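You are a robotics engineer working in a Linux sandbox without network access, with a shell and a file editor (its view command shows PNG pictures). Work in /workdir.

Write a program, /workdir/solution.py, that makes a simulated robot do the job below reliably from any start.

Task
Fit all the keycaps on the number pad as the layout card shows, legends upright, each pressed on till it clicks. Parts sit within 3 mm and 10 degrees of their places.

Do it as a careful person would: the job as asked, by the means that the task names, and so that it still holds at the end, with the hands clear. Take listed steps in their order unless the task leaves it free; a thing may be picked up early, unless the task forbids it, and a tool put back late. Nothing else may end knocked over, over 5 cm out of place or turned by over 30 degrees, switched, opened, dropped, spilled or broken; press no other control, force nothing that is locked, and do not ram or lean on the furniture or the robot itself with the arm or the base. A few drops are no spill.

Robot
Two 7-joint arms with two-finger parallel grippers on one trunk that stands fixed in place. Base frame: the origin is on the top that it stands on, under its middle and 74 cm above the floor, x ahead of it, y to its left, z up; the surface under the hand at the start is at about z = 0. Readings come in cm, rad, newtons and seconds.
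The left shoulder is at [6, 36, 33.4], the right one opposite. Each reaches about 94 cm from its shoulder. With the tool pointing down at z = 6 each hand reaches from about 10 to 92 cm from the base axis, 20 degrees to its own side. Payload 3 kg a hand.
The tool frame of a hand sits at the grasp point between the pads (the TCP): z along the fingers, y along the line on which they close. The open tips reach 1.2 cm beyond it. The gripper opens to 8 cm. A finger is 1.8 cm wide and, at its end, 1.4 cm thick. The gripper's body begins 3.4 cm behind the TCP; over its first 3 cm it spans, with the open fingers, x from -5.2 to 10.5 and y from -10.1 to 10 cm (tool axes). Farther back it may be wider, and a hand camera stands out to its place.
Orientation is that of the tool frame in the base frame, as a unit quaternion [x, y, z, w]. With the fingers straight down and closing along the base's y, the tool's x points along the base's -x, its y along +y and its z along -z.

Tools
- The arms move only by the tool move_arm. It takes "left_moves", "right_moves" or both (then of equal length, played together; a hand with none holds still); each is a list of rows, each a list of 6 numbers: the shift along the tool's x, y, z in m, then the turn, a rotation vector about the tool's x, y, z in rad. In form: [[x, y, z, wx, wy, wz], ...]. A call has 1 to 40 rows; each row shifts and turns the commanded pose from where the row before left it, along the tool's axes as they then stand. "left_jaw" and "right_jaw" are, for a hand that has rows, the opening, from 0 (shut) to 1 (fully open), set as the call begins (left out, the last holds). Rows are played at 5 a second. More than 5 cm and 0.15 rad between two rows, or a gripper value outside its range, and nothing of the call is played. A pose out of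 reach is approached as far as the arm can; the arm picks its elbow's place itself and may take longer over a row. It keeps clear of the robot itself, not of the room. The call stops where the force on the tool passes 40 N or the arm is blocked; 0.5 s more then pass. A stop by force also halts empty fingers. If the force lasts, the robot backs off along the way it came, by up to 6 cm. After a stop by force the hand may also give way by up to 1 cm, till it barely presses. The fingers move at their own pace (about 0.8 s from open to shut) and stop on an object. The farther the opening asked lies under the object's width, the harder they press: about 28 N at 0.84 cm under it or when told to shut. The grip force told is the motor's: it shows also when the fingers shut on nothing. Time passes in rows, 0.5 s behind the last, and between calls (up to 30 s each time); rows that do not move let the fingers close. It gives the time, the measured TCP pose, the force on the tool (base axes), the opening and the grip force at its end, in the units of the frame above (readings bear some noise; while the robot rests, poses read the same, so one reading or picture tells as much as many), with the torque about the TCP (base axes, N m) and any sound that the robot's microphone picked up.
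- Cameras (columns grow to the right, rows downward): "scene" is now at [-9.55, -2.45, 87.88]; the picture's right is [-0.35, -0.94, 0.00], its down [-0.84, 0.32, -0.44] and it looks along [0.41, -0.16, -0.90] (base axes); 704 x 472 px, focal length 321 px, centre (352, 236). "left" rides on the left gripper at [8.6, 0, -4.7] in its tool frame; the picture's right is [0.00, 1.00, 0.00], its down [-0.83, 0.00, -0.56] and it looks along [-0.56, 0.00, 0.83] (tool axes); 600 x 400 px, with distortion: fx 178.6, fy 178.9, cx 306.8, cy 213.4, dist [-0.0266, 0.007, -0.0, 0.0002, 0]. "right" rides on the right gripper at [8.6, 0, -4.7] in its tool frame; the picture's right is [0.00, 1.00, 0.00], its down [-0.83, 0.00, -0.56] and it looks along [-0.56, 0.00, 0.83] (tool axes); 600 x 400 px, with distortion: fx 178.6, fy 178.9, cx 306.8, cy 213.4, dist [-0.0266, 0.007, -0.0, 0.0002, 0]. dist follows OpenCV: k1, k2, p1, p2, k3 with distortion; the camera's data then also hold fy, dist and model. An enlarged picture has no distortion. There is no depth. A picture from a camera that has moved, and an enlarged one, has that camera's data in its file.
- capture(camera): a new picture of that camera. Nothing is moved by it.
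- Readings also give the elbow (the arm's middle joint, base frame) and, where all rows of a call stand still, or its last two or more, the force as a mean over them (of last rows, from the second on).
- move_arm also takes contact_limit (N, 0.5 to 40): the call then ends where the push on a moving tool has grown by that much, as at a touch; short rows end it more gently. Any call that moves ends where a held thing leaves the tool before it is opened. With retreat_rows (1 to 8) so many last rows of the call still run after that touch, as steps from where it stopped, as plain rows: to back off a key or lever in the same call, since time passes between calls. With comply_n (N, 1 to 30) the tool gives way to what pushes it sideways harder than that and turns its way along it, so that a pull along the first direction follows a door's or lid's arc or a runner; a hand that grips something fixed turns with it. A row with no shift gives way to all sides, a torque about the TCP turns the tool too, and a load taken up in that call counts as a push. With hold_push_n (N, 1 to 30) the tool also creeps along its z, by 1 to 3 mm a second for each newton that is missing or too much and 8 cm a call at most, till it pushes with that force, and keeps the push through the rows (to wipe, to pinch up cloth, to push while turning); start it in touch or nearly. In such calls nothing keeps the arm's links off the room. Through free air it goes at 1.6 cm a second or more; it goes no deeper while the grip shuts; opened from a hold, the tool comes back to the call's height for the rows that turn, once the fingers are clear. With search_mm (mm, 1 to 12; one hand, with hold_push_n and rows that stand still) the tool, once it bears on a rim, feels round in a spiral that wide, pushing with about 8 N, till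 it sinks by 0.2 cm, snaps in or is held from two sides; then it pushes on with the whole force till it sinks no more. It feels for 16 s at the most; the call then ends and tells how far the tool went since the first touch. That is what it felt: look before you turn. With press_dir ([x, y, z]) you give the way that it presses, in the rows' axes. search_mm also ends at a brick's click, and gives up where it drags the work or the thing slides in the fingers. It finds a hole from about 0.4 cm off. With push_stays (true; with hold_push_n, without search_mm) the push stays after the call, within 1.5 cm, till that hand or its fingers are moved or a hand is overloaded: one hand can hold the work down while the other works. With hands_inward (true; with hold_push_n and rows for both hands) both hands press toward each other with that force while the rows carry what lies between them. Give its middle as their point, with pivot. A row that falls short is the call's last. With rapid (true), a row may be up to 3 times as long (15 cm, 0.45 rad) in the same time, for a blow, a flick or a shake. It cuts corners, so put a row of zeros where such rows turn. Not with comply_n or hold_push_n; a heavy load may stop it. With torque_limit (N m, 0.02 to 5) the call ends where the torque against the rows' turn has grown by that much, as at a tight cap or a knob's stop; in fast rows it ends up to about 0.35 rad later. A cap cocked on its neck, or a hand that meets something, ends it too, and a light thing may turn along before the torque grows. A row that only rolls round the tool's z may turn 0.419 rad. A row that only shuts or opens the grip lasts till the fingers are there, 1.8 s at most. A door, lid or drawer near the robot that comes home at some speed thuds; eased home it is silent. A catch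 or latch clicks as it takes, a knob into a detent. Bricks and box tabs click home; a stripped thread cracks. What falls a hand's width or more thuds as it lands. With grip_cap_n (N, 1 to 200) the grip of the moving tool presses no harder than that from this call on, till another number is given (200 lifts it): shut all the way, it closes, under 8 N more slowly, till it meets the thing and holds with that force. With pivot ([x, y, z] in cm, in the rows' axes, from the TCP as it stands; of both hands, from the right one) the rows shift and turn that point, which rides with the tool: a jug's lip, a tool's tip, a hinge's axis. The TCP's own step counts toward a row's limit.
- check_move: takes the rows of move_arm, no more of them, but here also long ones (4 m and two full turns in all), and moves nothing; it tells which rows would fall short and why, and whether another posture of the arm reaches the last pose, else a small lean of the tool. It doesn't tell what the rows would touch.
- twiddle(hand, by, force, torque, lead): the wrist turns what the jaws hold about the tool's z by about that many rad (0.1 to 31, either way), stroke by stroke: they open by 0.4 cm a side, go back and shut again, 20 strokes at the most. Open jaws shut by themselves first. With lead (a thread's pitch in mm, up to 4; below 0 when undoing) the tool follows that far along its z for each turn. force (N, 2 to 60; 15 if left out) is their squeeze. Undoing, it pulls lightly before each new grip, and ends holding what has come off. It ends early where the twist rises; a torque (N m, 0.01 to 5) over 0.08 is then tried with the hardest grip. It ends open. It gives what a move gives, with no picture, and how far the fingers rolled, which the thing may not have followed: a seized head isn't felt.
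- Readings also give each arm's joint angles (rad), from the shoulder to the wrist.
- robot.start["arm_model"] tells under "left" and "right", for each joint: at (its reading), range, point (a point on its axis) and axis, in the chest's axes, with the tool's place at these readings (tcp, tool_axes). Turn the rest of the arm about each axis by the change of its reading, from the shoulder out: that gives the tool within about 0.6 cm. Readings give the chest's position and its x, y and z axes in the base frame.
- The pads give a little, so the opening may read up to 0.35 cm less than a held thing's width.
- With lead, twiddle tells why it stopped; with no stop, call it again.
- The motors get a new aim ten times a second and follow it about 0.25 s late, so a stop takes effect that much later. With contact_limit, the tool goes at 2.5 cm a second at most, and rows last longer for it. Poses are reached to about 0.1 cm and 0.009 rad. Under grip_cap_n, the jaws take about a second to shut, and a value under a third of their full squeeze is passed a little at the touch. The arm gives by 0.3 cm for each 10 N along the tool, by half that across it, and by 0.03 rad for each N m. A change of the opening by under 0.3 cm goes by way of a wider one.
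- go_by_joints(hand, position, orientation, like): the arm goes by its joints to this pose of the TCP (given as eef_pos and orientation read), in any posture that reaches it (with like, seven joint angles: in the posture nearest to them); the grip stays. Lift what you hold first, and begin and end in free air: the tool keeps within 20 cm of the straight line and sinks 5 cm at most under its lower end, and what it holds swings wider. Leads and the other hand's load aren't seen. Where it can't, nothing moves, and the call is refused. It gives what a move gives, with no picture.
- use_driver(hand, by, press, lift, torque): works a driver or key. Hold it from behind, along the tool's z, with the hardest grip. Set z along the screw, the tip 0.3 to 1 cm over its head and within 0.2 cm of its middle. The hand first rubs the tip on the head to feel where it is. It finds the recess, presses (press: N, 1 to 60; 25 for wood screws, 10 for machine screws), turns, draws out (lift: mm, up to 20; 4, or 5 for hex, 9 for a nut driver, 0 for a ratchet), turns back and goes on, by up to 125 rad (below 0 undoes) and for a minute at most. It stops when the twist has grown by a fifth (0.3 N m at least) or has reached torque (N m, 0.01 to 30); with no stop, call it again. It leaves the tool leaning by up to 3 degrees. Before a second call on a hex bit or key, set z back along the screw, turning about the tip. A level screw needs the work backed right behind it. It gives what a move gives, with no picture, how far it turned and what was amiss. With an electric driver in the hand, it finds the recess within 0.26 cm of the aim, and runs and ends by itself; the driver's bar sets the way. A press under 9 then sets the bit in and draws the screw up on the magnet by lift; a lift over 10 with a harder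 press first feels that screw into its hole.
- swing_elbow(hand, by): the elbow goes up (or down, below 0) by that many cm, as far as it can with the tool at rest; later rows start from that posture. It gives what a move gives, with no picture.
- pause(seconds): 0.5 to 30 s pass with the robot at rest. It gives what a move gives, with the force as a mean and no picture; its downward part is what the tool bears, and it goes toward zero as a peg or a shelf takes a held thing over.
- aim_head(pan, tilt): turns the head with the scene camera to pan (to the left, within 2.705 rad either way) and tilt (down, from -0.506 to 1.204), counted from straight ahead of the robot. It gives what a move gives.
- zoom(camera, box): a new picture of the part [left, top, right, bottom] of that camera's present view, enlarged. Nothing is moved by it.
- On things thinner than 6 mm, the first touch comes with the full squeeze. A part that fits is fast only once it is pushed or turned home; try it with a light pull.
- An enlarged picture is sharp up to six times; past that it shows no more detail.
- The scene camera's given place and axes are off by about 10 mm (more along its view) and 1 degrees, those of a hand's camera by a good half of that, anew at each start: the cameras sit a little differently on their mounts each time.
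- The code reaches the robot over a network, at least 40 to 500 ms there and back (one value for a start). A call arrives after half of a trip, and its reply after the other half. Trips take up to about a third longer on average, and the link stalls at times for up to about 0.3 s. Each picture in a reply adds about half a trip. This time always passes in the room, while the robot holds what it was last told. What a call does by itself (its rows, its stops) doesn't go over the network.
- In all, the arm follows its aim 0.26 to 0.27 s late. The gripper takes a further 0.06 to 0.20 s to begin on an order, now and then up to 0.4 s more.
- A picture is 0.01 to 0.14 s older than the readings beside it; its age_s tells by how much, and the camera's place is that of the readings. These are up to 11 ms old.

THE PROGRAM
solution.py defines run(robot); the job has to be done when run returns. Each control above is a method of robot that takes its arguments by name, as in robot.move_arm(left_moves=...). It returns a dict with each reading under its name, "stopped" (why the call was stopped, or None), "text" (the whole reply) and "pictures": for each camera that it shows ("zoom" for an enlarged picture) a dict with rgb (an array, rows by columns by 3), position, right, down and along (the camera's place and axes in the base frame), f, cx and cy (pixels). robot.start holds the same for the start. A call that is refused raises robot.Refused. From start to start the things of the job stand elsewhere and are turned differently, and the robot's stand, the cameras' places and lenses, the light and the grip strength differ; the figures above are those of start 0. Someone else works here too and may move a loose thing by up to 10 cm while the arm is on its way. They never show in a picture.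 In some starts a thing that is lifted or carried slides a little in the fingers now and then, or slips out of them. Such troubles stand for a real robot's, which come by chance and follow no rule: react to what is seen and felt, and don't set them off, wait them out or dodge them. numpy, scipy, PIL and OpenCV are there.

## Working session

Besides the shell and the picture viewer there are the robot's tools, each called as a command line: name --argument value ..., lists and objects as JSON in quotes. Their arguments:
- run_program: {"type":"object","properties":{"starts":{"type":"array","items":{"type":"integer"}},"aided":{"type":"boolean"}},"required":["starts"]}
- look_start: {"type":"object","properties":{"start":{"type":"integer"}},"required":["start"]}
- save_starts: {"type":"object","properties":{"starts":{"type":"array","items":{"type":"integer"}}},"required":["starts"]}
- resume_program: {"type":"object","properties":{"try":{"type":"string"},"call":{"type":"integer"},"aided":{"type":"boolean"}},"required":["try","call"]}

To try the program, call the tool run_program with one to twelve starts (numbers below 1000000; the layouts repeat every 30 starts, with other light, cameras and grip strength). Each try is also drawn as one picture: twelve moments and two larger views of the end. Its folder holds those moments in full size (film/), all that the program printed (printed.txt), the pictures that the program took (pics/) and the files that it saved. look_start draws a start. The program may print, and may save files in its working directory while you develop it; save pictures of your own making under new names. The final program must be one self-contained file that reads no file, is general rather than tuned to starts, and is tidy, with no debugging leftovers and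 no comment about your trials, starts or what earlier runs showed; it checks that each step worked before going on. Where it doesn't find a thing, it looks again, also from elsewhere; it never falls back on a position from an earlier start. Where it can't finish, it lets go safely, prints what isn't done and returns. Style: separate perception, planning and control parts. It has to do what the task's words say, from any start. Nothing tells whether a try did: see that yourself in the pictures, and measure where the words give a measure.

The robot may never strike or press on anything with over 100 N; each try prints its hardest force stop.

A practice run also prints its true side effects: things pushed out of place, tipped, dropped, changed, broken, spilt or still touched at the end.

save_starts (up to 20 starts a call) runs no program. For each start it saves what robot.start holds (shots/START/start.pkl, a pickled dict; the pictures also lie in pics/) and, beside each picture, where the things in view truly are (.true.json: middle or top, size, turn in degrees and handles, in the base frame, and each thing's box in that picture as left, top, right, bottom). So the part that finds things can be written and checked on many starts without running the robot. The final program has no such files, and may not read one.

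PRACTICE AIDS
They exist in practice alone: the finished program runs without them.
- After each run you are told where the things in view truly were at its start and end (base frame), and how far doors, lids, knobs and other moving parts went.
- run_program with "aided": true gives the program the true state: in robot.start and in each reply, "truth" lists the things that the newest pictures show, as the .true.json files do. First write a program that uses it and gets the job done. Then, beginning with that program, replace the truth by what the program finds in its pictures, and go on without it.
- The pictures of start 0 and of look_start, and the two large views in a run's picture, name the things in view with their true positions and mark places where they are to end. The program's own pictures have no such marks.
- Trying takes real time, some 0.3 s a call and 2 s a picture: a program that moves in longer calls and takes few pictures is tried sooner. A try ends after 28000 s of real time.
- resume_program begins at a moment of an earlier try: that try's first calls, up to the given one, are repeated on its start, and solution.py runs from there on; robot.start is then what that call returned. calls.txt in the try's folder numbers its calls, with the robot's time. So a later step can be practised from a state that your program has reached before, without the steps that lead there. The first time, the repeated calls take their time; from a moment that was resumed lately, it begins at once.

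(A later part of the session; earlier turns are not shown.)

```bash
cd /workdir; cat src/p2.py
```

```text
# ======================================================================================
# Planning
# ======================================================================================

# A hand's pose is an array: the TCP's x, y, z, its yaw, and its pitch from pointing down.
# At yaw 0 the camera is on the robot's side; a pitch above 0 raises the camera.
SHOULDERS = {'left': np.array([6.0, 36.0]), 'right': np.array([6.0, -36.0])}
OUTWARD = {'left': 1, 'right': -1}
CAMERA = np.array([8.6, 0, -4.7])
PINCH = np.array([-0.7, 0, 1.2])  # the fingers' low corner, which holds the cap (tool axes)
PRESS = np.array([-0.9, 0, 1.2])
PITCH = 15  # leaning thus, the fingers dip between seated caps with a corner only
GRIP_DEPTH = 0.3
HOVER_LEVEL = 4.9  # a carried cap's base passes over the pad and leaves its stem in sight
FAR_LOOK, NEAR_LOOK = 11.0, 2.7
TENT_HEIGHT, TENT_DEPTH = 27.0, 19.5
TENT_MARGIN, FINGER_MARGIN = 1.3, 0.15


def attitude(yaw, pitch):
    return spin(yaw) * Rotation.from_quat([0, 1, 0, 0]) * Rotation.from_euler('y', pitch, degrees=True)


def pose_at(point, yaw, pitch=PITCH, part=PINCH):
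    """The hand's pose that brings a part of it to a point."""
    return np.r_[point - attitude(yaw, pitch).apply(part), yaw, pitch]


def raised(pose, by):
    return pose + [0, 0, by, 0, 0]


def box_points(xs, ys, zs):
    return np.array(np.meshgrid(xs, ys, zs)).reshape(3, -1).T


def finger_points(opening):
    half = np.vstack([box_points([-0.9, 0, 0.9], opening / 2 + np.array([0, 0.7, 1.4]), [1.2]),
                      box_points([-0.9, 0, 0.9], [opening / 2 + 1.9], [-0.7]),
                      box_points([-1, 0, 1], [opening / 2 + 2.6], [-3.4])])
    return np.vstack([half, half * [1, -1, 1]])


HAND = np.vstack([box_points([-2.4, 2.4], np.linspace(-10.3, 10.3, 11), [-3.4]),
                  box_points([-3.2, 3.2], np.linspace(-10.3, 10.3, 11), [-6.5, -10]),
                  box_points([-5.2], [-3, 0, 3], [-3.4, -6.5, -10]),
                  box_points([6, 8.5, 11], [-2.2, 2.2], [-3.2, -7.5]),
                  [(5.2 * np.cos(a), 5.2 * np.sin(a), z) for a in np.radians(range(0, 360, 30))
                   for z in range(-28, -11, 4)]])


def tent_gap(points, foot):
    """How far the points stay from a folded card that stands behind its foot line."""
    along = (foot[1] - foot[0]) / np.linalg.norm(foot[1] - foot[0])
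    offset = points[:, :2] - foot.mean(0)
    sideways = abs(offset @ along) - np.linalg.norm(foot[1] - foot[0]) / 2
    depth = abs(offset @ [along[1], -along[0]] - TENT_DEPTH / 2)
    slope = TENT_DEPTH / 2 / TENT_HEIGHT
    front = (depth - slope * (TENT_HEIGHT - points[:, 2])) / np.hypot(1, slope)
    return np.hypot(np.maximum(front, 0), np.maximum(sideways, 0)) + np.minimum(np.maximum(front, sideways), 0)


def box_gap(points, centre, turn, half):
    beyond = abs(turn.inv().apply(points - centre)) - half
    return np.linalg.norm(np.maximum(beyond, 0), axis=1) + np.minimum(beyond.max(1), 0)


@dataclass
class Bench:
    """What stands on the work top."""
    tents: list
    pad: Pad
    caps: dict

    def gap(self, points, but=None):
        """How far the points stay from the pad and the loose caps."""
        turn = spin(self.pad.yaw)
        boxes = [(self.pad.place([0, 0.4], 0), turn, [4.5, 5.85, 1.6]), (self.pad.place([0, 0], 0), turn, [3.8, 4.8, 3.5])]
        boxes += [(cap.place([0, 0, CAP_HEIGHT / 2]), cap.turn, np.r_[0.8 + cap_size(key) / 2, CAP_HEIGHT / 2])
                  for key, cap in self.caps.items() if key != but]
        return min(box_gap(points, *box).min() for box in boxes)

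    def room(self, pose, opening=3.0):
        """The hand's room from the standing cards, beyond the margin."""
        points = attitude(*pose[3:]).apply(np.vstack([HAND, finger_points(opening)])) + pose[:3]
        return min([tent_gap(points, foot).min() for foot in self.tents] + [20.0]) - TENT_MARGIN

    def room_to_grip(self, pose, opening, key):
        """The same for a hand that is down at a cap, with the things that lie round it."""
        turn = attitude(*pose[3:])
        body, fingers = turn.apply(HAND) + pose[:3], turn.apply(finger_points(opening)) + pose[:3]
        return min(self.room(pose, opening), self.gap(body, key) - 0.3, body[:, 2].min() - 2.2,
                   4 * (self.gap(fingers, key) - FINGER_MARGIN))


def wrist_yaw(side, point, yaw):
    """That yaw as the wrist can take it at a point, and its margin to the wrist's stops."""
    offset = point[:2] - SHOULDERS[side]
    easiest = np.degrees(np.arctan2(offset[1], offset[0])) - 45 * OUTWARD[side]
    turn = wrap(yaw - easiest)
    return easiest + turn, 164 - abs(turn)


def for_arm(side, pose):
    return np.r_[pose[:3], wrist_yaw(side, pose, pose[3])[0], pose[4]]


def strain(side, pose):
    """How awkward a pose is for an arm: 0 is easy, infinite is out of the question."""
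    reach, margin = np.linalg.norm(pose[:2] - SHOULDERS[side]), wrist_yaw(side, pose, pose[3])[1]
    if reach < 24 or margin < 6:
        return np.inf
    return max(0, 36 - reach) / 8 + max(0, reach - 68) / 8 + max(0, 60 - margin) / 30


def routes(bench, start, goal):
    """Ways from one pose to another that keep clear of the standing cards, simplest first."""
    def drawn_in(pose, x, lift):
        return np.r_[x, pose[1], max(start[2], goal[2]) + lift, pose[3:]]

    level = max(start[2], goal[2])
    ways = [[np.r_[start[:2], level, start[3:]], np.r_[goal[:2], level, goal[3:]]],
            [drawn_in(start, min(start[0], 31), 0), drawn_in(goal, min(goal[0], 31), 0)]]
    for lift in (0, 10):
        middle_ = np.r_[28, np.clip((start[1] + goal[1]) / 2, -8, 8), level + lift]
        ways.append([drawn_in(start, start[0], lift), np.r_[middle_, start[3:]], np.r_[middle_, goal[3:]],
                     drawn_in(goal, goal[0], lift)])
        ways.append([drawn_in(start, start[0], lift), drawn_in(start, 30, lift), drawn_in(goal, 30, lift),
                     drawn_in(goal, goal[0], lift)])
    high = max(0, TENT_HEIGHT + 5 - level)
    ways.append([drawn_in(start, start[0], high), drawn_in(goal, goal[0], high)])
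    least = min(0, bench.room(start) - 0.1, bench.room(goal) - 0.1)
    for way in ways:
        poses = [start] + way + [goal]
        if all(bench.room(pose) > least for a, b in zip(poses, poses[1:])
               for pose in np.linspace(a, b, 2 + int(abs(a - b)[:3].max() / 2 + abs(a - b)[3:].max() / 10))):
            yield poses[1:]


@dataclass
class Grip:
    """A way to take a cap: the hand's yaw against the cap's, its pitch, and the fingers' opening."""
    twist: float
    pitch: float = PITCH
    opening: float = 2.2

    @property
    def part(self):
        return PINCH if self.pitch == PITCH else np.array([-0.7 * np.sign(self.pitch), 0, 1.2])

    def pose(self, side, cap):
        point = cap.position + [0, 0, CAP_HEIGHT - GRIP_DEPTH]
        return for_arm(side, pose_at(point, cap.yaw + self.twist, self.pitch, self.part))


def seating_grips(bench, side, cap):
    """Grips with which the arm can put the cap straight on its stem, with their costs."""
    extra = cap_size(cap.key)
    options = []
    for twist in (0, 180) if extra[0] else (90, 270) if extra[1] else (0, 90, 180, 270):
        grip = Grip(twist)
        take, put = grip.pose(side, cap), grip.pose(side, bench.pad.cap(cap.key))
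        room = min(bench.room_to_grip(take, grip.opening, cap.key), bench.room(put))
        cost = strain(side, take) + strain(side, put) + max(0, 4 - room) / 2 + abs(take[3] - put[3]) / 400
        if room > 0 and cost < np.inf:
            options.append((cost, grip))
    return sorted(options, key=lambda option: option[0])


def fetching_grips(bench, side, cap):
    """Grips, also askew, that will do to take a cap out of a tight place, with their costs."""
    extra = cap_size(cap.key)
    options = []
    for twist in range(0, 360, 15):
        askew = abs(wrap(twist, 90))
        across = abs(np.array([np.sin(np.radians(twist)), np.cos(np.radians(twist))]))
        if extra @ across > 0.6 * extra.sum() and askew > 15:
            continue
        for pitch in (PITCH, 0, -12):
            grip = Grip(twist, pitch, 0.8 + across @ (1.45 + extra))
            take = grip.pose(side, cap)
            room = bench.room_to_grip(take, grip.opening, cap.key)
            cost = strain(side, take) + max(0, 2.5 - room) + askew / 20 + (pitch < 0) / 2 + extra @ across / 4
            if room > -0.5 and cost < np.inf:
                options.append((cost, grip))
    return sorted(options, key=lambda option: option[0])


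def free_spots(bench, key):
    """Places in the middle of the work top with room all round, roomiest first."""
    spots = [np.array([x, y, 0.0]) for x in np.arange(16, 37, 2.0) for y in np.arange(-20, 21, 2.0)]
    rooms = [min(bench.gap(spot[None] + [0, 0, 0.5], key), 4.5) - np.hypot(spot[0] - 27, spot[1]) / 20 for spot in spots]
    return [spots[i] for i in np.argsort(rooms)[::-1]]


def looking_poses(bench, side, point, height):
    """Poses from which the hand's camera looks down on a point from that height, best first."""
    options = []
    for yaw in range(0, 360, 30):
        for draw_in in (0, 0.35, 0.7):
            eye = point + draw_in * np.clip([28 - point[0], -point[1], 0], -height, height) + [0, 0, height]
            pose = for_arm(side, pose_at(eye, yaw, PITCH, CAMERA))
            ray = attitude(*pose[3:]).inv().apply(point - eye)
            if bench.room(pose) > 1.5 and -0.75 < ray[0] / ray[2] < 0.45 and strain(side, pose) < np.inf:
                options.append((strain(side, pose) + 3 * draw_in + max(0, 20 - pose[0]) / 5, pose))
    return [pose for _, pose in sorted(options, key=lambda option: option[0])]


def calibration_poses(bench, side):
    """Groups of poses round the pad; one of each group is to be visited."""
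    centre = bench.pad.place([0, 0], 0)
    easiest = wrist_yaw(side, centre, -100 * OUTWARD[side])[0]
    groups = []
    for turn, pitch, height, aside in ((120, 15, 12, 0), (60, 15, 15, 4), (60, 5, 10, -4), (0, 15, 9, 0),
                                       (-50, 25, 12, 4), (-50, 15, 15, -4), (-110, 15, 11, 0)):
        group = []
        for share, draw_in, lift in ((1, 0, 0), (1, 0.4, 3), (0.7, 0.4, 3), (0.7, 0.8, 6), (0.3, 0.8, 6)):
            yaw = easiest + share * turn * OUTWARD[side]
            point = centre + spin(yaw).apply([2, aside, height + lift]) + draw_in * (np.array([28, 0, 0]) - centre)
            pose = np.r_[point, yaw, pitch]
            if bench.room(pose) > 2.5 and strain(side, pose) < np.inf:
                group.append(pose)
        groups.append(group)
    return groups
```

```bash
cd /workdir; cat src/p3.py; cat src/devtail.py
```

```text
# ======================================================================================
# Control
# ======================================================================================

class Setback(Exception):
    """A step did not work; the job goes on from what can be seen afterwards."""


class Arm:
    """One arm with its gripper and camera."""

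    def __init__(self, robot, side):
        self.robot, self.side = robot, side
        self.lens = robot.start['pictures'][side]
        self.camera_error = None
        self.clicked = False
        self.parked = False
        self.pose = np.zeros(5)
        self.read(robot.start)
        self.resume()

    def read(self, reply):
        self.position = np.array(reply[self.side + '_eef_pos'])
        self.turn = Rotation.from_quat(reply[self.side + '_orientation'])
        self.force = np.array(reply.get(self.side + '_mean force', reply[self.side + '_wrist_force']))
        self.opening = reply[self.side + '_opening']
        self.clicked |= any('heard' in line and ('snap' in line or 'click' in line)
                            for line in reply['text'].splitlines())

    def measured(self):
        y = self.turn.apply([0, 1, 0])
        yaw = np.degrees(np.arctan2(-y[0], y[1]))
        z = (spin(-yaw) * self.turn).apply([0, 0, 1])
        return np.r_[self.position, self.pose[3] + wrap(yaw - self.pose[3]), np.degrees(np.arctan2(-z[0], -z[2]))]

    def resume(self):
        """Take the measured pose for the commanded one."""
        self.aim, self.pose = (self.position, self.turn), self.measured()

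    def at(self, part):
        return self.position + self.turn.apply(part)

    def rows(self, poses, step, sweep):
        """Rows through the poses, each with the commanded pose that it leads to."""
        (position, turn), last, rows = self.aim, self.pose, []
        for pose in poses:
            count = np.ceil(max(np.linalg.norm(pose[:3] - last[:3]) / step, np.linalg.norm(pose[3:] - last[3:]) / sweep))
            for between in np.linspace(last, pose, int(count) + 1)[1:]:
                shift = np.round(turn.inv().apply(between[:3] - position) / 100, 4)
                twist = np.round((turn.inv() * attitude(*between[3:])).as_rotvec(), 3)
                position, turn = position + 100 * turn.apply(shift), turn * Rotation.from_rotvec(twist)
                rows.append((np.r_[shift, twist].tolist(), (position, turn), between))
            last = pose
        return rows

    def reaches(self, poses):
        rows = [row for row, _, _ in self.rows(poses, 25, 50)]
        try:
            return not rows or 'fall short' not in self.robot.check_move(**{self.side + '_moves': rows})['text']
        except self.robot.Refused:
            return False

    def move(self, poses, step=4.5, opening=None, still=0, **options):
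        """Play the way through the poses; gives why it was stopped, or None."""
        rows = self.rows(poses, step, 7.5)
        rows += [([0.0] * 6, *(rows[-1][1:] if rows else (self.aim, self.pose)))] * still
        if opening is not None:
            options[self.side + '_jaw'] = opening / 8
        for first in range(0, len(rows), 40):
            batch = rows[first:first + 40]
            reply = self.robot.move_arm(**{self.side + '_moves': [row for row, _, _ in batch]}, **options)
            self.read(reply)
            self.aim, self.pose = batch[-1][1:]
            if reply['stopped']:
                if 'measured' in reply['stopped']:
                    self.resume()
                return reply['stopped']
        return None

    def travel(self, poses, step=4.5, **options):
        """Go through free air, and make sure of arriving."""
        for _ in range(3):
            stopped = self.move(poses, step, still=1, **options)
            if stopped:
                raise Setback(f'the {self.side} arm was stopped: {stopped}')
            if np.linalg.norm(self.position - self.aim[0]) < 0.5 and (self.turn.inv() * self.aim[1]).magnitude() < 0.03:
                return
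            self.resume()
            poses = poses[-1:]
        raise Setback(f'the {self.side} arm fell short')

    def settle(self, part, point, tolerance=0.04, tries=8):
        """Creep till a part of the hand is at a point; gives the error left on the level."""
        for _ in range(tries):
            error = point - self.at(part)
            if np.hypot(*error[:2]) < tolerance and abs(error[2]) < 2 * tolerance:
                break
            if self.move([self.pose + np.r_[0.6 * error, 0, 0]], 0.3):
                raise Setback('the hand was stopped at fine work')
        return np.hypot(*(point - self.at(part))[:2])

    def swing(self, shoulder_angle):
        """Swing the arm by its joints, high over everything, with a natural posture."""
        bearing = -np.degrees(shoulder_angle) * OUTWARD[self.side]
        pose = np.r_[SHOULDERS[self.side] + spin(bearing).apply([45, 0, 0])[:2], 40, bearing, 0]
        self.read(self.robot.go_by_joints(hand=self.side, position=pose[:3].tolist(),
                                          orientation=attitude(*pose[3:]).as_quat().tolist(),
                                          like=[shoulder_angle, -0.3, 0, 2.2, 0, 1.1, 0]))
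        self.pose = pose
        self.resume()

    def rise(self):
        self.travel([np.r_[self.pose[:2], max(self.pose[2], 38), self.pose[3:]]])

    def look(self, point, radius):
        """An enlarged picture of what lies within the radius of a point."""
        eye = dict(self.lens, position=self.at(CAMERA), right=self.turn.apply([0, 1, 0]),
                   down=self.turn.apply([-0.83, 0, -0.56]), along=self.turn.apply([-0.56, 0, 0.83]))
        box = zoom_box(View(eye, self.camera_error), point, radius)
        return View(self.robot.zoom(camera=self.side, box=box)['pictures']['zoom'], self.camera_error)

    def in_the_way(self, held=None):
        """Points round the fingers, and round the cap that they hold."""
        points = [self.at(finger_points(self.opening))]
        if held is not None:
            points.append(self.at(held.place(cap_shape(cap_size(held.key)))))
        return np.vstack(points)


def zoom_box(view, point, radius):
    height, width = view.rgb.shape[:2]
    half = np.array([1.5, 1]) * radius * view.f / max((point - view.position) @ view.axes[:, 2], 1)
    half = np.minimum(half, [width / 2, height / 2])
    centre = np.clip(view.project(point), half, [width, height] - half)
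    return [int(v) for v in np.r_[centre - half, centre + half]]


class Job:
    """The whole job: survey, calibrate, then fit one cap after the other."""

    def __init__(self, robot):
        self.robot = robot
        self.arms = {side: Arm(robot, side) for side in SHOULDERS}
        self.scene_map = SceneMap()
        self.legends = None
        self.pad = None
        self.tents = []
        self.glimpsed = {}  # loose caps as the scene camera has them
        self.measured = {}  # loose caps as a hand's camera has them
        self.seated = set()
        self.failures = {}

    @property
    def bench(self):
        caps = {key: replace(cap, position=np.r_[self.scene_map(cap.position), cap.position[2]])
                for key, cap in self.glimpsed.items()}
        return Bench([self.scene_map(foot) for foot in self.tents], self.pad, {**caps, **self.measured})

    def covers(self):
        return {key: self.legends[key].colour for key in self.seated}

    def forget(self, key):
        self.glimpsed.pop(key, None)
        self.measured.pop(key, None)

    # ---- getting about ---------------------------------------------------------------

    def park(self, arm):
        if not arm.parked:
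            arm.rise()
            if self.pad is not None:
                arm.swing(0.9)
            arm.swing(0)
            arm.swing(-1.57)
            arm.parked = True

    def enter(self, arm):
        """Bring one arm over the work, with the other out of its way."""
        for other in self.arms.values():
            if other is not arm:
                self.park(other)
        if arm.parked:
            arm.swing(0)
        else:
            arm.rise()
        arm.parked = False
        arm.swing(0.9)

    def find_route(self, arm, goal, then=()):
        return next((way for way in routes(self.bench, arm.pose, goal) if arm.reaches(way + list(then))), None)

    def go_to_any(self, arm, poses, **options):
        for pose in poses:
            way = self.find_route(arm, pose)
            if way:
                arm.travel(way, **options)
                return True
        return False

    # ---- looking ---------------------------------------------------------------------

    def scene_zoom(self, box):
        return View(self.robot.zoom(camera='scene', box=[int(v) for v in box])['pictures']['zoom'])

    def scene(self, pan=0.0, tilt=1.2):
        self.robot.aim_head(pan=pan, tilt=tilt)
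        return View(self.robot.capture(camera='scene')['pictures']['scene'])

    def read_card(self):
        for pan, tilt in ((0, 1.2), (0, 0.9), (0.4, 0.9), (-0.4, 0.9)):
            wide = self.scene(pan, tilt)
            box = find_chart(wide)
            if box is not None:
                wider = np.array(box) + np.array([-1, 0, 1, 0]) * (box[2] - box[0]) / 3
                self.legends = read_chart(self.scene_zoom(np.clip(wider, 0, wide.rgb.shape[1::-1] * 2)))
                if self.legends:
                    return
        raise Setback('the layout card could not be read')

    def survey(self):
        """Look the work top over with the scene camera, both arms out of the picture."""
        for arm in self.arms.values():
            self.park(arm)
        wide = self.scene()
        self.tents = find_tents(wide) or self.tents
        tiles = [self.scene_zoom(zoom_box(wide, np.array([x, y, 1.0]), 12))
                 for x in (9, 28, 47) for y in (36, 12, -12, -36)]
        self.measured = {}
        self.glimpsed = find_caps(tiles, self.legends, set(KEYS) - self.seated)
        return find_pad(tiles, self.covers(), (5, 48, -35, 35))

    def calibrate(self, arm):
        """Learn how the hand's camera sits, from the pad's stems seen from all round."""
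        sightings = []
        for group in calibration_poses(self.bench, arm.side):
            if self.go_to_any(arm, group, opening=2.2):
                view = arm.look(self.pad.place([0, 0], STEM_LEVEL), 8.5)
                x, y = self.pad.x, self.pad.y
                pad = find_pad([view], {}, (x - 6, x + 6, y - 6, y + 6))
                if pad is not None:
                    self.pad = pad
                    sightings.append((view, see_stems(view, pad, KEYS)))
        if len(sightings) < 4:
            raise Setback(f'the {arm.side} camera saw the pad from too few sides')
        error, pad, misfit = calibrate(sightings, self.pad)
        print('calibrated', arm.side, len(sightings), error.round(3), round(misfit, 4))
        if misfit > 0.04:
            raise Setback(f'the {arm.side} camera could not be calibrated')
        arm.camera_error, self.pad = error, pad

    def search(self, arm, point, keys):
        """Look for caps round a point with the hand's camera."""
        if self.go_to_any(arm, looking_poses(self.bench, arm.side, point, 24)[:8]):
            self.measured.update(find_caps([arm.look(point, 12)], self.legends, keys))

    def sight(self, arm, cap, radius):
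        found = find_caps([arm.look(cap.position + [0, 0, 0.6], radius)], self.legends, [cap.key]).get(cap.key)
        if found is None:
            self.forget(cap.key)
            self.search(arm, cap.position, [cap.key])
            raise Setback('the cap was not where it had been seen')
        self.measured[cap.key] = found
        if np.linalg.norm(found.position - cap.position) > 2.0 or abs(wrap(found.yaw - cap.yaw)) > 10:
            self.glimpsed.pop(cap.key, None)
            raise Setback('the cap has been moved')
        return found

    def find_pad_again(self, arm):
        centre = self.pad.place([0, 0], STEM_LEVEL)
        for height in (24, 32):
            if self.go_to_any(arm, looking_poses(self.bench, arm.side, centre, height)[:8], step=3):
                view = arm.look(centre, 0.7 * height)
                pad = find_pad([view], self.covers(), (centre[0] - 14, centre[0] + 14, centre[1] - 14, centre[1] + 14))
                pad = pad and track_pad(view, pad, self.seated, self.legends, arm.in_the_way())[0]
                if pad:
                    self.pad = pad
                    return
        raise Setback('the pad was not found')

    # ---- handling a cap --------------------------------------------------------------

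    def pick(self, arm, cap, grip, way):
        """Measure the cap, grip it and lift it; gives its pose in the tool's frame."""
        arm.travel(way, opening=grip.opening)
        far = self.sight(arm, cap, 5)
        arm.travel([raised(grip.pose(arm.side, far), NEAR_LOOK + far.position[2] * 0)], 2.5)
        cap, misfit = measure_cap(far, self.sight(arm, far, 3.2))
        self.measured[cap.key] = cap
        if cap.key in self.glimpsed:
            self.scene_map.learn(self.glimpsed.pop(cap.key).position, cap.position)
        pose = grip.pose(arm.side, cap)
        point = pose[:3] + attitude(*pose[3:]).apply(grip.part)
        arm.move([raised(pose, 0.7)], 1.0)
        arm.settle(grip.part, point + [0, 0, 0.7], 0.1, 3)
        if arm.move([arm.pose + np.r_[point - arm.at(grip.part), 0, 0] * [0.5, 0.5, 1, 0, 0]], 0.3, contact_limit=6):
            arm.move([raised(arm.pose, 3)], 1.5)
            raise Setback('a finger met something beside the cap')
        arm.settle(grip.part, point, 0.06, 4)
        arm.move([], opening=0, still=3, grip_cap_n=8)
        if not 0.55 * (grip.opening - 0.8) < arm.opening < grip.opening - 0.3:
            arm.move([], opening=grip.opening, still=2)
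            arm.move([raised(arm.pose, 3)], 1.5)
            raise Setback('the fingers did not close on the cap')
        self.forget(cap.key)
        inward = arm.turn.inv()
        return Cap(cap.key, inward.apply(cap.position - arm.position) * [1, 0, 1], inward * cap.turn)

    def lift(self, arm, held):
        arm.travel([raised(arm.pose, HOVER_LEVEL - arm.at(held.position)[2])], 1.0)

    def over(self, arm, held, grip, target):
        """The hand's pose that holds the cap at the target's place."""
        return for_arm(arm.side, pose_at(target.position, target.yaw + grip.twist, grip.pitch, held.position))

    def lay_on_stem(self, arm, held, grip):
        key = held.key
        for _ in range(3):
            way = self.find_route(arm, self.over(arm, held, grip, self.pad.cap(key, HOVER_LEVEL)))
            if way is None:
                raise Setback('there is no way to the pad')
            arm.travel(way, 3.0)
            view = arm.look(self.pad.place(KEY_XY[key], STEM_LEVEL), 5)
            pad, seen = track_pad(view, self.pad, self.seated, self.legends, arm.in_the_way(held))
            if pad is None:
                self.find_pad_again(arm)
                continue
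            shift = np.linalg.norm(pad.cap(key).position - self.pad.cap(key).position)
            self.pad = pad
            if key in seen and shift < 0.4:
                break
        else:
            raise Setback('the stem was not seen')
        above, down = self.pad.cap(key, RESTING_LEVEL + 0.45), self.pad.cap(key, RESTING_LEVEL - 0.03)
        arm.move([self.over(arm, held, grip, above)], 0.7)
        for _ in range(4):
            arm.settle(held.position, above.position)
            arm.move([raised(arm.pose, down.position[2] - arm.at(held.position)[2])], 0.1, still=2)
            if arm.force[2] > 6:
                raise Setback('something lies in the way on the pad')
            if arm.settle(held.position, down.position, 0.06, 3) < 0.07:
                break
            arm.move([raised(arm.pose, 0.45)], 0.3)
        arm.move([], opening=2.2, still=3)
        arm.move([raised(arm.pose, 0.6)], 0.2)
        arm.travel([raised(arm.pose, NEAR_LOOK)], 1.5)

    def lies_right(self, arm, key, level):
        cap = self.pad.cap(key, level)
        score, position = read_legend(arm.look(cap.position + [0, 0, 1], 3.2), cap, self.legends[key], margin=10)
        print('  lies', key, level, round(score, 2), (position - cap.position).round(2))
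        return score > LEGIBLE + 0.1 and np.linalg.norm(position - cap.position) < 0.17

    def press(self, arm, key):
        """Press the cap home with the shut fingers, till it clicks."""
        top = self.pad.place(KEY_XY[key], RESTING_LEVEL + CAP_HEIGHT)
        arm.move([], opening=0, still=3)
        arm.move([pose_at(top + [0, 0, 0.6], arm.pose[3], PITCH, PRESS)], 1.0)
        arm.settle(PRESS, top + [0, 0, 0.6], 0.1, 3)
        arm.clicked = False
        for depth in (0.25, 0.65, 0.8, 0.9, 1.0):
            stopped = arm.move([raised(arm.pose, top[2] - depth - arm.pose[2] - attitude(*arm.pose[3:]).apply(PRESS)[2])],
                               0.2, still=2)
            print('  press', depth, arm.at(PRESS).round(2), arm.force, arm.clicked)
            if arm.clicked or stopped or arm.force[2] > (5 if depth < 0.3 else 13):
                break
        arm.move([raised(arm.pose, 1.2)], 0.3)
        arm.travel([raised(arm.pose, NEAR_LOOK)], 1.5)
        if not arm.clicked:
            raise Setback('the cap did not click')

    def put_down(self, arm, held, grip):
        """Set the held cap on a free spot, turned so that it can be seated from there."""
        for spot in free_spots(self.bench, held.key)[:12]:
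            yaws = sorted(range(0, 360, 30), key=lambda yaw: abs(wrap(yaw + grip.twist - arm.pose[3])))
            for yaw in yaws:
                target = Cap(held.key, spot, spin(yaw))
                pose = self.over(arm, held, grip, target)
                if (strain(arm.side, pose) > 1.5 or self.bench.room_to_grip(pose, grip.opening, held.key) < 0.5
                        or not any(seating_grips(self.bench, side, target) for side in self.arms)):
                    continue
                way = self.find_route(arm, raised(pose, HOVER_LEVEL), [pose])
                if way:
                    arm.travel(way + [raised(pose, 1.4)], 3.0)
                    arm.move([raised(pose, -0.1)], 0.1, contact_limit=2)
                    arm.move([], opening=grip.opening + 0.3, still=3)
                    self.measured[held.key] = replace(target, position=np.r_[arm.at(held.position)[:2], 0.2])
                    arm.travel([raised(arm.pose, 4)], 1.0)
                    return
        raise Setback('there is no place to put the cap down')

    def plan(self, arm, cap, options, seat):
        """The first of the grips that the arm can follow through, with the way there."""
        for _, grip in options[:8]:
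            take = grip.pose(arm.side, cap)
            then = [take, raised(take, HOVER_LEVEL)]
            if seat:
                put = grip.pose(arm.side, self.pad.cap(cap.key))
                onward = next(routes(self.bench, then[-1], raised(put, HOVER_LEVEL - SEATED_LEVEL)), None)
                if onward is None:
                    continue
                then += onward + [raised(put, -0.5)]
            way = self.find_route(arm, raised(take, FAR_LOOK), then)
            if way:
                return grip, way
        return None

    def seat(self, arm, cap):
        plan = self.plan(arm, cap, seating_grips(self.bench, arm.side, cap), True)
        if plan is None:
            return False
        grip, way = plan
        held = self.pick(arm, cap, grip, way)
        self.lift(arm, held)
        self.lay_on_stem(arm, held, grip)
        if not self.lies_right(arm, cap.key, RESTING_LEVEL):
            raise Setback('the cap does not lie level on its stem')
        self.press(arm, cap.key)
        self.seated.add(cap.key)
        self.lies_right(arm, cap.key, SEATED_LEVEL)
        return True

    def fetch(self, arm, cap):
        plan = self.plan(arm, cap, fetching_grips(self.bench, arm.side, cap), False)
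        if plan is None:
            return False
        grip, way = plan
        held = self.pick(arm, cap, grip, way)
        self.lift(arm, held)
        self.put_down(arm, held, grip)
        return True

    # ---- the order of work -----------------------------------------------------------

    def next_step(self, arm, other, refused):
        """The cheapest thing that this arm can do next: (action, cap), or None."""
        bench, steps = self.bench, []
        for key, cap in bench.caps.items():
            if self.failures.get(key, 0) > 5:
                continue
            own, others = (seating_grips(bench, a.side, cap) if (a.side, 'seat', key) not in refused else []
                           for a in (arm, other))
            if own and not (others and own[0][0] > others[0][0] + 1.5):
                steps.append((own[0][0], self.seat, cap))
            elif not own and not others and (arm.side, 'fetch', key) not in refused:
                grips = fetching_grips(bench, arm.side, cap)
                if grips:
                    steps.append((20 + grips[0][0], self.fetch, cap))
        return min(steps, key=lambda step: step[0])[1:] if steps else None

    def shift(self, arm, other, refused):
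        """Let one arm do all that it can; gives whether there was anything."""
        busy = False
        while True:
            step = self.next_step(arm, other, refused)
            if step is None:
                return busy
            if arm.parked:
                self.enter(arm)
            action, cap = step
            busy = True
            print(action.__name__, arm.side, cap.key, cap.position.round(1), round(cap.yaw))
            try:
                if action(arm, cap):
                    refused -= {entry for entry in refused if entry[2] == cap.key}
                else:
                    print('  refused')
                    refused.add((arm.side, action.__name__, cap.key))
            except Setback as setback:
                print('  setback:', setback)
                self.failures[cap.key] = self.failures.get(cap.key, 0) + 1
                if arm.opening < 2:
                    arm.move([], opening=2.4, still=3)
                arm.travel([raised(arm.pose, max(0, 10 - arm.pose[2]))], 2)

    def prepare(self):
        for arm in self.arms.values():
            arm.rise()
        for arm in sorted(self.arms.values(), key=lambda a: -a.position[1] * OUTWARD[a.side]):
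            self.park(arm)
        self.read_card()
        seen = self.pad = self.survey()
        if seen is None:
            raise Setback('the pad was not found')
        for arm in self.arms.values():
            self.enter(arm)
            self.calibrate(arm)
        self.scene_map.learn(seen.place([0, 0], 0), self.pad.place([0, 0], 0))

    def do(self):
        self.prepare()
        arms = [self.arms['right'], self.arms['left']]
        for _ in range(3):
            refused = set()
            while any([self.shift(*arms, refused), self.shift(*arms[::-1], refused)]):
                pass
            if len(self.seated) == len(KEYS):
                break
            self.survey()
            for arm, point in ((arms[0], (7, 0)), (arms[0], (18, 38)), (arms[1], (18, -38))):
                missing = set(KEYS) - self.seated - set(self.bench.caps)
                if missing:
                    self.enter(arm)
                    self.search(arm, np.r_[point, 0.0], missing)
        for arm in arms:
            self.park(arm)


def run(robot):
    job = Job(robot)
    try:
        job.do()
    except Setback as setback:
        print('Gave up:', setback)
    print('not done:', sorted(set(KEYS) - job.seated))

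# ---- development harness
import time as _time, pickle as _pickle, traceback as _tb, builtins as _b
NAMES=['num lock','slash','star','seven','eight','nine','four','five','six','one','two','three','minus','plus','enter','zero','dot']
_LOG=open('log.txt','w'); _TR={}; _PICS=[]; _ST={'n':0,'t':0,'pic':0}
def print(*a): _b.print(f"[{_ST['n']} p{_ST['pic']} {_ST['t']:.0f}s]",*a,file=_LOG,flush=True)
class _Proxy:
    def __init__(s,r): s._r=r; s.start=r.start; s.Refused=r.Refused; s._f=open('replies.txt','w')
    def __getattr__(s,n):
        def f(**k):
            try: L=getattr(s._r,n)(**k)
            except s._r.Refused as e: print('REFUSED',n,str(e)[:200]); raise
            _ST['n']+=1; _ST['t']=L.get('t',_ST['t'])
            for t in L.get('truth',[]) if L.get('pictures') else []: _TR[t['name']]=t
            for p in L.get('pictures',{}).values():
                _ST['pic']+=1; q=dict(p); q['rgb']=cv2.imencode('.png',p['rgb'])[1]; q['n']=_ST['n']; q['truth']=L.get('truth')
                _pickle.dump(q,open(f"v{_ST['pic']:03d}.pkl",'wb'))
            s._f.write(f"--- {_ST['n']} {n} {({a:(b if 'moves' not in a else len(b)) for a,b in k.items()})}\n{L['text'][:900]}\n"); s._f.flush()
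            if L.get('stopped'): print('   STOP',L['stopped'][:150])
            if 'heard' in L['text'] and 'snap' not in L['text']: print('   HEARD',[l for l in L['text'].splitlines() if 'heard' in l])
            return L
        return f
def _truth(k): return _TR.get(NAMES[k]+' keycap')
def _wrap(cls,name,after):
    o=getattr(cls,name)
    def f(*a,**k):
        r=o(*a,**k); after(r,*a); return r
    f.__name__=name; setattr(cls,name,f)
_mc=measure_cap
def measure_cap(far,near):
    z=fit_cap([far.sighting,near.sighting],near,True)[0].position[2]; c,m=_mc(far,near); t=_truth(c.key)
    print('  measured',NAMES[c.key],c.position.round(2),round(c.yaw,1),'z',round(z,2),'misfit',round(m,3),t and ('err',(c.position-t['centre']+[0,0,.6]).round(2),round(wrap(c.yaw-t['yaw']),1))); return c,m
def _held(r,job,arm,*a): print('  held',r.position.round(2),'opening',arm.opening,'grip',a[1],'joints',None)
_wrap(Job,'pick',_held)
_run=run
def run(robot):
    t0=_time.time()
    try: _run(_Proxy(robot))
    except Exception: print(_tb.format_exc()); _b.print(_tb.format_exc()[-600:])
    print('real',round(_time.time()-t0)); _b.print(''.join(l for l in open('log.txt') if 'not done' in l.lower() or 'Gave' in l)[-300:])
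```

```bash
cd /workdir; ls runs | tail -8; ls runs/021_start1 | grep -v pkl; cat runs/021_start1/log.txt | cut -c1-170 | head -150
```

```text
019_start317
019_start318
019_start325
019_start326
019_start327
020_start326
021_start1
021_start5
calls.txt
film
film.png
log.txt
pics
printed.txt
replies.txt
solution.py
[54 p26 58s] calibrated left 7 [ 0.159 -0.116  0.387  0.001  0.001  0.012  0.   ] 0.0063
[83 p33 100s] calibrated right 7 [-0.647  0.288 -0.249 -0.008 -0.011  0.01   0.   ] 0.0062
[83 p33 100s] seat right 13 [32.4 -9.4  0.2] -86
[88 p35 111s]   measured plus [32.56 -9.25  0.4 ] -85.6 z 0.49 misfit 0.012 ('err', array([-0.04, -0.15,  0.  ]), np.float64(-0.6))
[94 p35 118s]   held [-0.94 -0.    1.92] opening 1.39 grip Grip(twist=90, pitch=15, opening=2.2) joints None
[104 p38 125s]   setback: the stem was not seen
[106 p38 128s] seat right 5 [33.7 12.7  0.2] -61
[111 p40 134s]   measured nine [33.37 12.56  0.4 ] -59.2 z 0.52 misfit 0.014 ('err', array([-0.03, -0.04,  0.  ]), np.float64(-0.2))
[114 p40 138s]   held [-0.9  0.   2. ] opening 1.4 grip Grip(twist=90, pitch=15, opening=2.2) joints None
[130 p42 156s]   lies 5 2.4 0.9 [ 0.03 -0.03  0.  ]
[133 p42 161s]   press 0.25 [29.35  2.28  3.31] [ 0.08 -0.23  0.89] False
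[134 p42 163s]   press 0.65 [29.35  2.29  3.05] [-0.55  0.94  4.24] True
[137 p43 166s]   lies 5 2.24 0.83 [ 0.03 -0.    0.  ]
[137 p43 166s] seat right 8 [38.1  6.7  0.2] -86
[142 p45 172s]   measured six [38.02  6.79  0.4 ] -84.9 z 0.25 misfit 0.01 ('err', array([-0.28, -0.11,  0.4 ]), np.float64(0.1))
[152 p45 184s]   setback: the fingers did not close on the cap
[153 p45 185s] seat right 8 [38.   6.8  0.4] -85
[158 p47 190s]   measured six [38.3   6.81  0.  ] -84.7 z 0.18 misfit 0.01 ('err', array([-0.  , -0.09,  0.  ]), np.float64(0.3))
[163 p47 197s]   held [-0.86  0.    2.02] opening 1.37 grip Grip(twist=90, pitch=15, opening=2.2) joints None
[183 p49 218s]   lies 8 2.4 0.92 [ 0.03 -0.03  0.  ]
[186 p49 224s]   press 0.25 [27.41  2.49  3.31] [0.19 0.4  1.06] False
[187 p49 226s]   press 0.65 [27.38  2.39  3.04] [-0.54 -0.64  5.98] True
[190 p50 229s]   lies 8 2.24 0.87 [ 0.03 -0.03  0.  ]
[190 p50 229s] seat right 7 [15.5 12.6  0.2] -149
[195 p52 237s]   measured five [15.57 12.32  0.  ] -148.0 z 0.13 misfit 0.013 ('err', array([-0.03, -0.08,  0.  ]), np.float64(-0.0))
[200 p52 244s]   held [-0.92  0.    2.01] opening 1.34 grip Grip(twist=270, pitch=15, opening=2.2) joints None
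[219 p54 264s]   lies 7 2.4 0.92 [-0.   -0.03  0.  ]
[222 p54 270s]   press 0.25 [27.35  4.25  3.17] [-0.14 -0.14  0.65] False
[223 p54 272s]   press 0.65 [27.38  4.25  3.03] [-0.51 -1.38  6.16] True
[226 p55 275s]   lies 7 2.24 0.97 [0. 0. 0.]
[226 p55 275s] seat right 1 [11.2  6.9  0.2] -30
[231 p57 281s]   measured slash [11.22  6.78  0.  ] -28.7 z 0.09 misfit 0.007 ('err', array([-0.08, -0.02,  0.  ]), np.float64(0.3))
[236 p57 287s]   held [-0.94 -0.    1.93] opening 1.4 grip Grip(twist=180, pitch=15, opening=2.2) joints None
[248 p59 302s]   lies 1 2.4 0.97 [0.03 0.03 0.  ]
[251 p59 307s]   press 0.25 [31.24  4.31  3.22] [ 0.03 -0.34  0.5 ] False
[252 p59 309s]   press 0.65 [31.26  4.29  3.05] [ 1.75 -1.31  5.47] True
[255 p60 312s]   lies 1 2.24 0.98 [0.03 0.03 0.  ]
[255 p60 312s] seat right 9 [ 7.6 13.8  0.2] -15
[260 p62 319s]   measured one [ 7.53 13.77  0.  ] -14.2 z 0.08 misfit 0.009 ('err', array([-0.07, -0.03,  0.  ]), np.float64(-0.2))
[263 p62 324s]   held [-0.86 -0.    2.02] opening 1.37 grip Grip(twist=180, pitch=15, opening=2.2) joints None
[277 p64 342s]   lies 9 2.4 0.98 [-0.03  0.03  0.  ]
[280 p64 347s]   press 0.25 [25.48  6.16  3.28] [-0.19  0.34  0.22] False
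[281 p64 349s]   press 0.65 [25.49  6.25  3.04] [-0.35 -2.    5.71] True
[284 p65 352s]   lies 9 2.24 0.96 [0.   0.06 0.  ]
[284 p65 352s] seat right 0 [16.2 22.9  0.2] 178
[305 p65 352s]   refused
[305 p65 352s] seat right 10 [14.7 -3.8  0.2] -57
[310 p67 366s]   measured two [14.73 -3.9   0.  ] -56.0 z 0.13 misfit 0.011 ('err', array([-0.07, -0.1 ,  0.  ]), np.float64(-0.0))
[317 p67 374s]   held [-0.9   0.    1.98] opening 1.33 grip Grip(twist=270, pitch=15, opening=2.2) joints None
[329 p69 387s]   lies 10 2.4 0.96 [0.03 0.03 0.  ]
[333 p69 394s]   press 0.25 [25.36  4.31  3.26] [ 0.22 -0.18  0.51] False
[334 p69 396s]   press 0.65 [25.39  4.32  3.05] [ 0.1  -1.09  4.59] True
[337 p70 399s]   lies 10 2.24 0.97 [0.03 0.03 0.  ]
[337 p70 399s] seat right 14 [35.6 17.   0.2] 108
[342 p72 408s]   measured enter [35.57 16.98  0.4 ] 109.4 z 0.48 misfit 0.009 ('err', array([-0.03, -0.12,  0.  ]), np.float64(-0.6))
[348 p72 416s]   held [-0.94  0.    1.95] opening 1.4 grip Grip(twist=270, pitch=15, opening=2.2) joints None
[358 p75 426s]   setback: the stem was not seen
[360 p75 429s] seat right 12 [38.6 -1.   0.2] 101
[365 p77 438s]   measured minus [38.81 -1.01  0.  ] 101.7 z 0.04 misfit 0.007 ('err', array([-0.09, -0.11,  0.  ]), np.float64(-1.3))
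[373 p77 448s]   held [-0.91  0.    1.99] opening 1.36 grip Grip(twist=270, pitch=15, opening=2.2) joints None
[376 p77 455s]    STOP stopped in row 22 (right hand): the held thing left the tool; the commanded pose is now the measured one
[376 p77 455s]   setback: the right arm was stopped: stopped in row 22 (right hand): the held thing left the tool; the commanded pose is now the measured one
[378 p77 458s] seat right 16 [37.7 13.   0.2] 94
[383 p79 466s]   measured dot [37.62 12.93  0.4 ] 94.8 z 0.47 misfit 0.007 None
[390 p79 474s]   held [-0.92 -0.    1.99] opening 1.37 grip Grip(twist=270, pitch=15, opening=2.2) joints None
[403 p81 492s]   lies 16 2.4 0.92 [-0.03 -0.03  0.  ]
[406 p81 498s]   press 0.25 [23.46  2.52  3.21] [-0.06 -0.04  0.48] False
[407 p81 500s]   press 0.65 [23.47  2.52  3.04] [-0.12 -0.38  3.25] True
[410 p82 503s]   lies 16 2.24 0.91 [-0.03  0.    0.  ]
[410 p82 503s] seat right 11 [43.7 26.1  0.2] 168
[415 p84 510s]   measured three [43.9  26.25  0.  ] 169.1 z 0.1 misfit 0.009 ('err', array([-0.  , -0.05,  0.  ]), np.float64(0.1))
[418 p84 515s]   held [-0.98  0.    2.09] opening 1.35 grip Grip(twist=270, pitch=15, opening=2.2) joints None
[421 p84 520s]    STOP stopped in row 12 (right hand): the held thing left the tool; the commanded pose is now the measured one
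[421 p84 520s]   setback: the right arm was stopped: stopped in row 12 (right hand): the held thing left the tool; the commanded pose is now the measured one
[423 p84 523s] seat right 3 [ 32.  -19.7   0.2] 178
[428 p86 529s]   measured seven [ 32.02 -19.6    0.4 ] 179.3 z 0.39 misfit 0.012 ('err', array([-0.08, -0.1 ,  0.  ]), np.float64(0.3))
[436 p86 538s]   held [-0.98 -0.    2.09] opening 1.38 grip Grip(twist=270, pitch=15, opening=2.2) joints None
[455 p88 559s]   lies 3 2.4 0.94 [0. 0. 0.]
[458 p88 565s]   press 0.25 [29.16  6.38  3.29] [-0.1  -0.17  0.62] False
[459 p88 567s]   press 0.65 [29.19  6.35  3.02] [-0.1  1.2  4. ] True
[462 p89 570s]   lies 3 2.24 0.94 [-0.03  0.03  0.  ]
[462 p89 570s] seat right 15 [ 22.8 -13.3   0.2] -95
[467 p91 577s]   measured zero [ 22.72 -13.3    0.4 ] -94.5 z 0.4 misfit 0.009 None
[474 p91 585s]   held [-0.89 -0.    1.97] opening 1.37 grip Grip(twist=180, pitch=15, opening=2.2) joints None
[484 p94 592s]   setback: the stem was not seen
[486 p94 595s] seat right 6 [ 34.7 -30.5   0.2] -174
[492 p96 602s]   measured four [ 35.   -30.59   0.  ] -173.0 z 0.04 misfit 0.011 ('err', array([ 0.  , -0.09,  0.  ]), np.float64(-0.0))
[498 p96 610s]   held [-0.93 -0.    1.98] opening 1.38 grip Grip(twist=270, pitch=15, opening=2.2) joints None
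[508 p99 619s]   setback: the stem was not seen
[510 p99 622s] seat right 2 [42.2 -8.   0.2] 81
[517 p101 633s]   measured star [42.35 -7.97  0.  ] 82.4 z 0.11 misfit 0.007 ('err', array([-0.05, -0.07,  0.  ]), np.float64(-0.6))
[525 p101 642s]   held [-1.03  0.    1.96] opening 1.38 grip Grip(twist=270, pitch=15, opening=2.2) joints None
[538 p103 661s]   lies 2 2.4 0.99 [-0.06  0.03  0.  ]
[543 p103 668s]   press 0.25 [31.11  2.53  3.1 ] [0.36 0.07 1.37] True
[546 p104 671s]   lies 2 2.24 0.97 [-0.09  0.    0.  ]
[546 p104 671s] fetch right 0 [16.1 23.   0.2] 178
[558 p106 680s]   measured num lock [16.2  22.95  0.  ] -180.0 z 0.01 misfit 0.009 ('err', array([ 0.  , -0.05,  0.  ]), np.float64(0.0))
[563 p106 686s]   held [0.02 0.   2.11] opening 1.35 grip Grip(twist=270, pitch=0, opening=np.float64(2.25)) joints None
[564 p106 688s]    STOP stopped in row 3 (right hand): the held thing left the tool; the commanded pose is now the measured one
[564 p106 688s]   setback: the right arm was stopped: stopped in row 3 (right hand): the held thing left the tool; the commanded pose is now the measured one
[566 p106 691s] fetch right 4 [42.8 12.7  0.2] 94
[571 p108 697s]   measured eight [42.95 12.7   0.  ] 94.5 z 0.04 misfit 0.012 ('err', array([-0.05, -0.1 ,  0.  ]), np.float64(-0.5))
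[576 p108 704s]   held [ 0.88 -0.    1.94] opening 1.43 grip Grip(twist=270, pitch=-12, opening=np.float64(2.25)) joints None
[580 p108 711s]    STOP stopped in row 7 (right hand): the force on the tool changed by as much as was asked; the commanded pose now lies on the row's line, as far along 
[583 p108 715s] seat right 4 [28.  -6.   0.2] 90
[589 p110 720s]   setback: the cap was not where it had been seen
[709 p124 783s] Gave up: the left arm fell short
[709 p124 783s] not done: [0, 4, 6, 11, 12, 13, 14, 15]
[709 p124 783s] real 769
```

```bash
cd /workdir; cat pv.py rp.py dev.py dat.py lay.py; ls shots | head -40; ls runs/019*
```

```text
import sys,pickle,cv2,numpy as np
from dat import sheet
def pic(run,i):
    q=pickle.load(open(f'/workdir/runs/{run}/v{int(i):03d}.pkl','rb')); q['rgb']=cv2.imdecode(q['rgb'],1); return q
if __name__=='__main__':
    run=sys.argv[1]; cols=int(sys.argv[2]); sc=float(sys.argv[3]); ims=[]
    for i in sys.argv[4:]:
        r,i=i.split(':') if ':' in i else (run,i)
        im=pic(r,i)['rgb'].copy(); cv2.putText(im,i,(4,24),0,.8,(255,255,0),2); ims.append(im)
    sheet(ims,cols,scale=sc)
import sys,re
run=sys.argv[1]; T=open(f'/workdir/runs/{run}/replies.txt').read().split('--- ')[1:]
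want=set()
for a in sys.argv[2:]:
    lo,_,hi=a.partition('-'); want|=set(range(int(lo),int(hi or lo)+1))
for t in T:
    n=int(t.split()[0])
    if n in want:
        L=t.splitlines(); side='left' if 'left' in L[0] else 'right'
        if 'check_move' in L[0] or len(sys.argv)>90: print(L[0],' '.join(L[1:])[:330])
        else: print(L[0][:90],' '.join(re.sub(side+'_','',l) for l in L[1:] if (l.startswith(side) and any(w in l for w in('pos','force:','opening','joint')) and 'gripper' not in l) or 'heard' in l or 'short' in l)[:330])
from dat import *
exec(''.join(open(f'src/{n}.py').read() for n in('p0','p1','p1b')))
NAMES=['num lock','slash','star','seven','eight','nine','four','five','six','one','two','three','minus','plus','enter','zero','dot']
import pickle,glob,numpy as np
from PIL import Image
def load(s,run='019'): return pickle.load(open(f'runs/{run}_start{s}/data.pkl','rb'))
STARTS=[300,305,309,311,314,317,318,325,326,327]
def sheet(ims,cols,out='pics/m.png',scale=1):
    ims=[Image.fromarray(np.asarray(i).astype('uint8')).convert('RGB') for i in ims]
    ims=[i.resize((int(i.width*scale),int(i.height*scale)),Image.LANCZOS) for i in ims]
    w=max(i.width for i in ims);h=max(i.height for i in ims)
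    M=Image.new('RGB',(w*cols,h*((len(ims)+cols-1)//cols)))
    for k,i in enumerate(ims): M.paste(i,((k%cols)*w,(k//cols)*h))
    M.save(out)
import json,glob,numpy as np
def things(s):
    T={}
    for f in sorted(glob.glob(f'shots/{s}/pics/*.true.json')):
        for t in json.load(open(f))['things']: T.setdefault(t['name'],t)
    return T
if __name__=='__main__':
  for s in range(30):
    T=things(s); caps={k.replace(' keycap',''):v for k,v in T.items() if 'keycap' in k}
    card=[v for k,v in T.items() if 'layout' in k]
    pad=T['number pad']; out=f"{s} n={len(caps)} pad {pad['centre'][:2]} {pad['yaw']}"
    if card:
        c=card[0]; a=np.radians(c['yaw']); ex=np.array([np.cos(a),np.sin(a)]); ey=np.array([-ex[1],ex[0]])
        d=[]
        for k,v in caps.items():
            q=np.array(v['centre'][:2])-c['centre'][:2]; u,w=q@ex,q@ey
            d.append((round(np.hypot(max(0,abs(u)-21),max(0,abs(w)-9.65)),1),round(u),k))
        out+=f" card {sorted(d)[:3]}"
    P=np.array([v['centre'][:2] for v in caps.values()])
    D=np.linalg.norm(P[:,None]-P[None],axis=2)+np.eye(len(P))*99
    a=np.radians(pad['yaw']); ex=np.array([np.cos(a),np.sin(a)]); ey=np.array([-ex[1],ex[0]]); q=P-pad['centre'][:2]
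    dp=np.hypot(np.maximum(0,abs(q@ex)-4.5),np.maximum(0,abs(q@ey)-5.85))
    out+=f" nn {D.min():.1f} pad {dp.min():.1f} mast {P[np.argmin(np.linalg.norm(P,axis=1))]} base {np.linalg.norm(np.c_[P[:,0]-6,abs(P[:,1])-36],axis=1).min():.1f}"
    print(out.replace('np.float64',''))
0
1
10
11
12
13
14
15
16
17
18
19
2
20
21
22
23
24
25
26
27
28
29
3
4
5
6
7
8
9
runs/019_start300:
calls.txt
data.pkl
film
film.png
log.txt
pics
printed.txt
solution.py

runs/019_start305:
calls.txt
data.pkl
film
film.png
log.txt
pics
printed.txt
solution.py

runs/019_start309:
calls.txt
data.pkl
film
film.png
log.txt
pics
printed.txt
solution.py

runs/019_start311:
calls.txt
data.pkl
film
film.png
log.txt
pics
printed.txt
solution.py

runs/019_start314:
calls.txt
data.pkl
film
film.png
log.txt
pics
printed.txt
solution.py

runs/019_start317:
calls.txt
data.pkl
film
film.png
log.txt
pics
printed.txt
solution.py

runs/019_start318:
calls.txt
data.pkl
film
film.png
log.txt
pics
printed.txt
solution.py

runs/019_start325:
calls.txt
data.pkl
film
film.png
log.txt
pics
printed.txt
solution.py

runs/019_start326:
calls.txt
data.pkl
film
film.png
log.txt
pics
printed.txt
solution.py

runs/019_start327:
calls.txt
data.pkl
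film
film.png
log.txt
pics
printed.txt
solution.py
```

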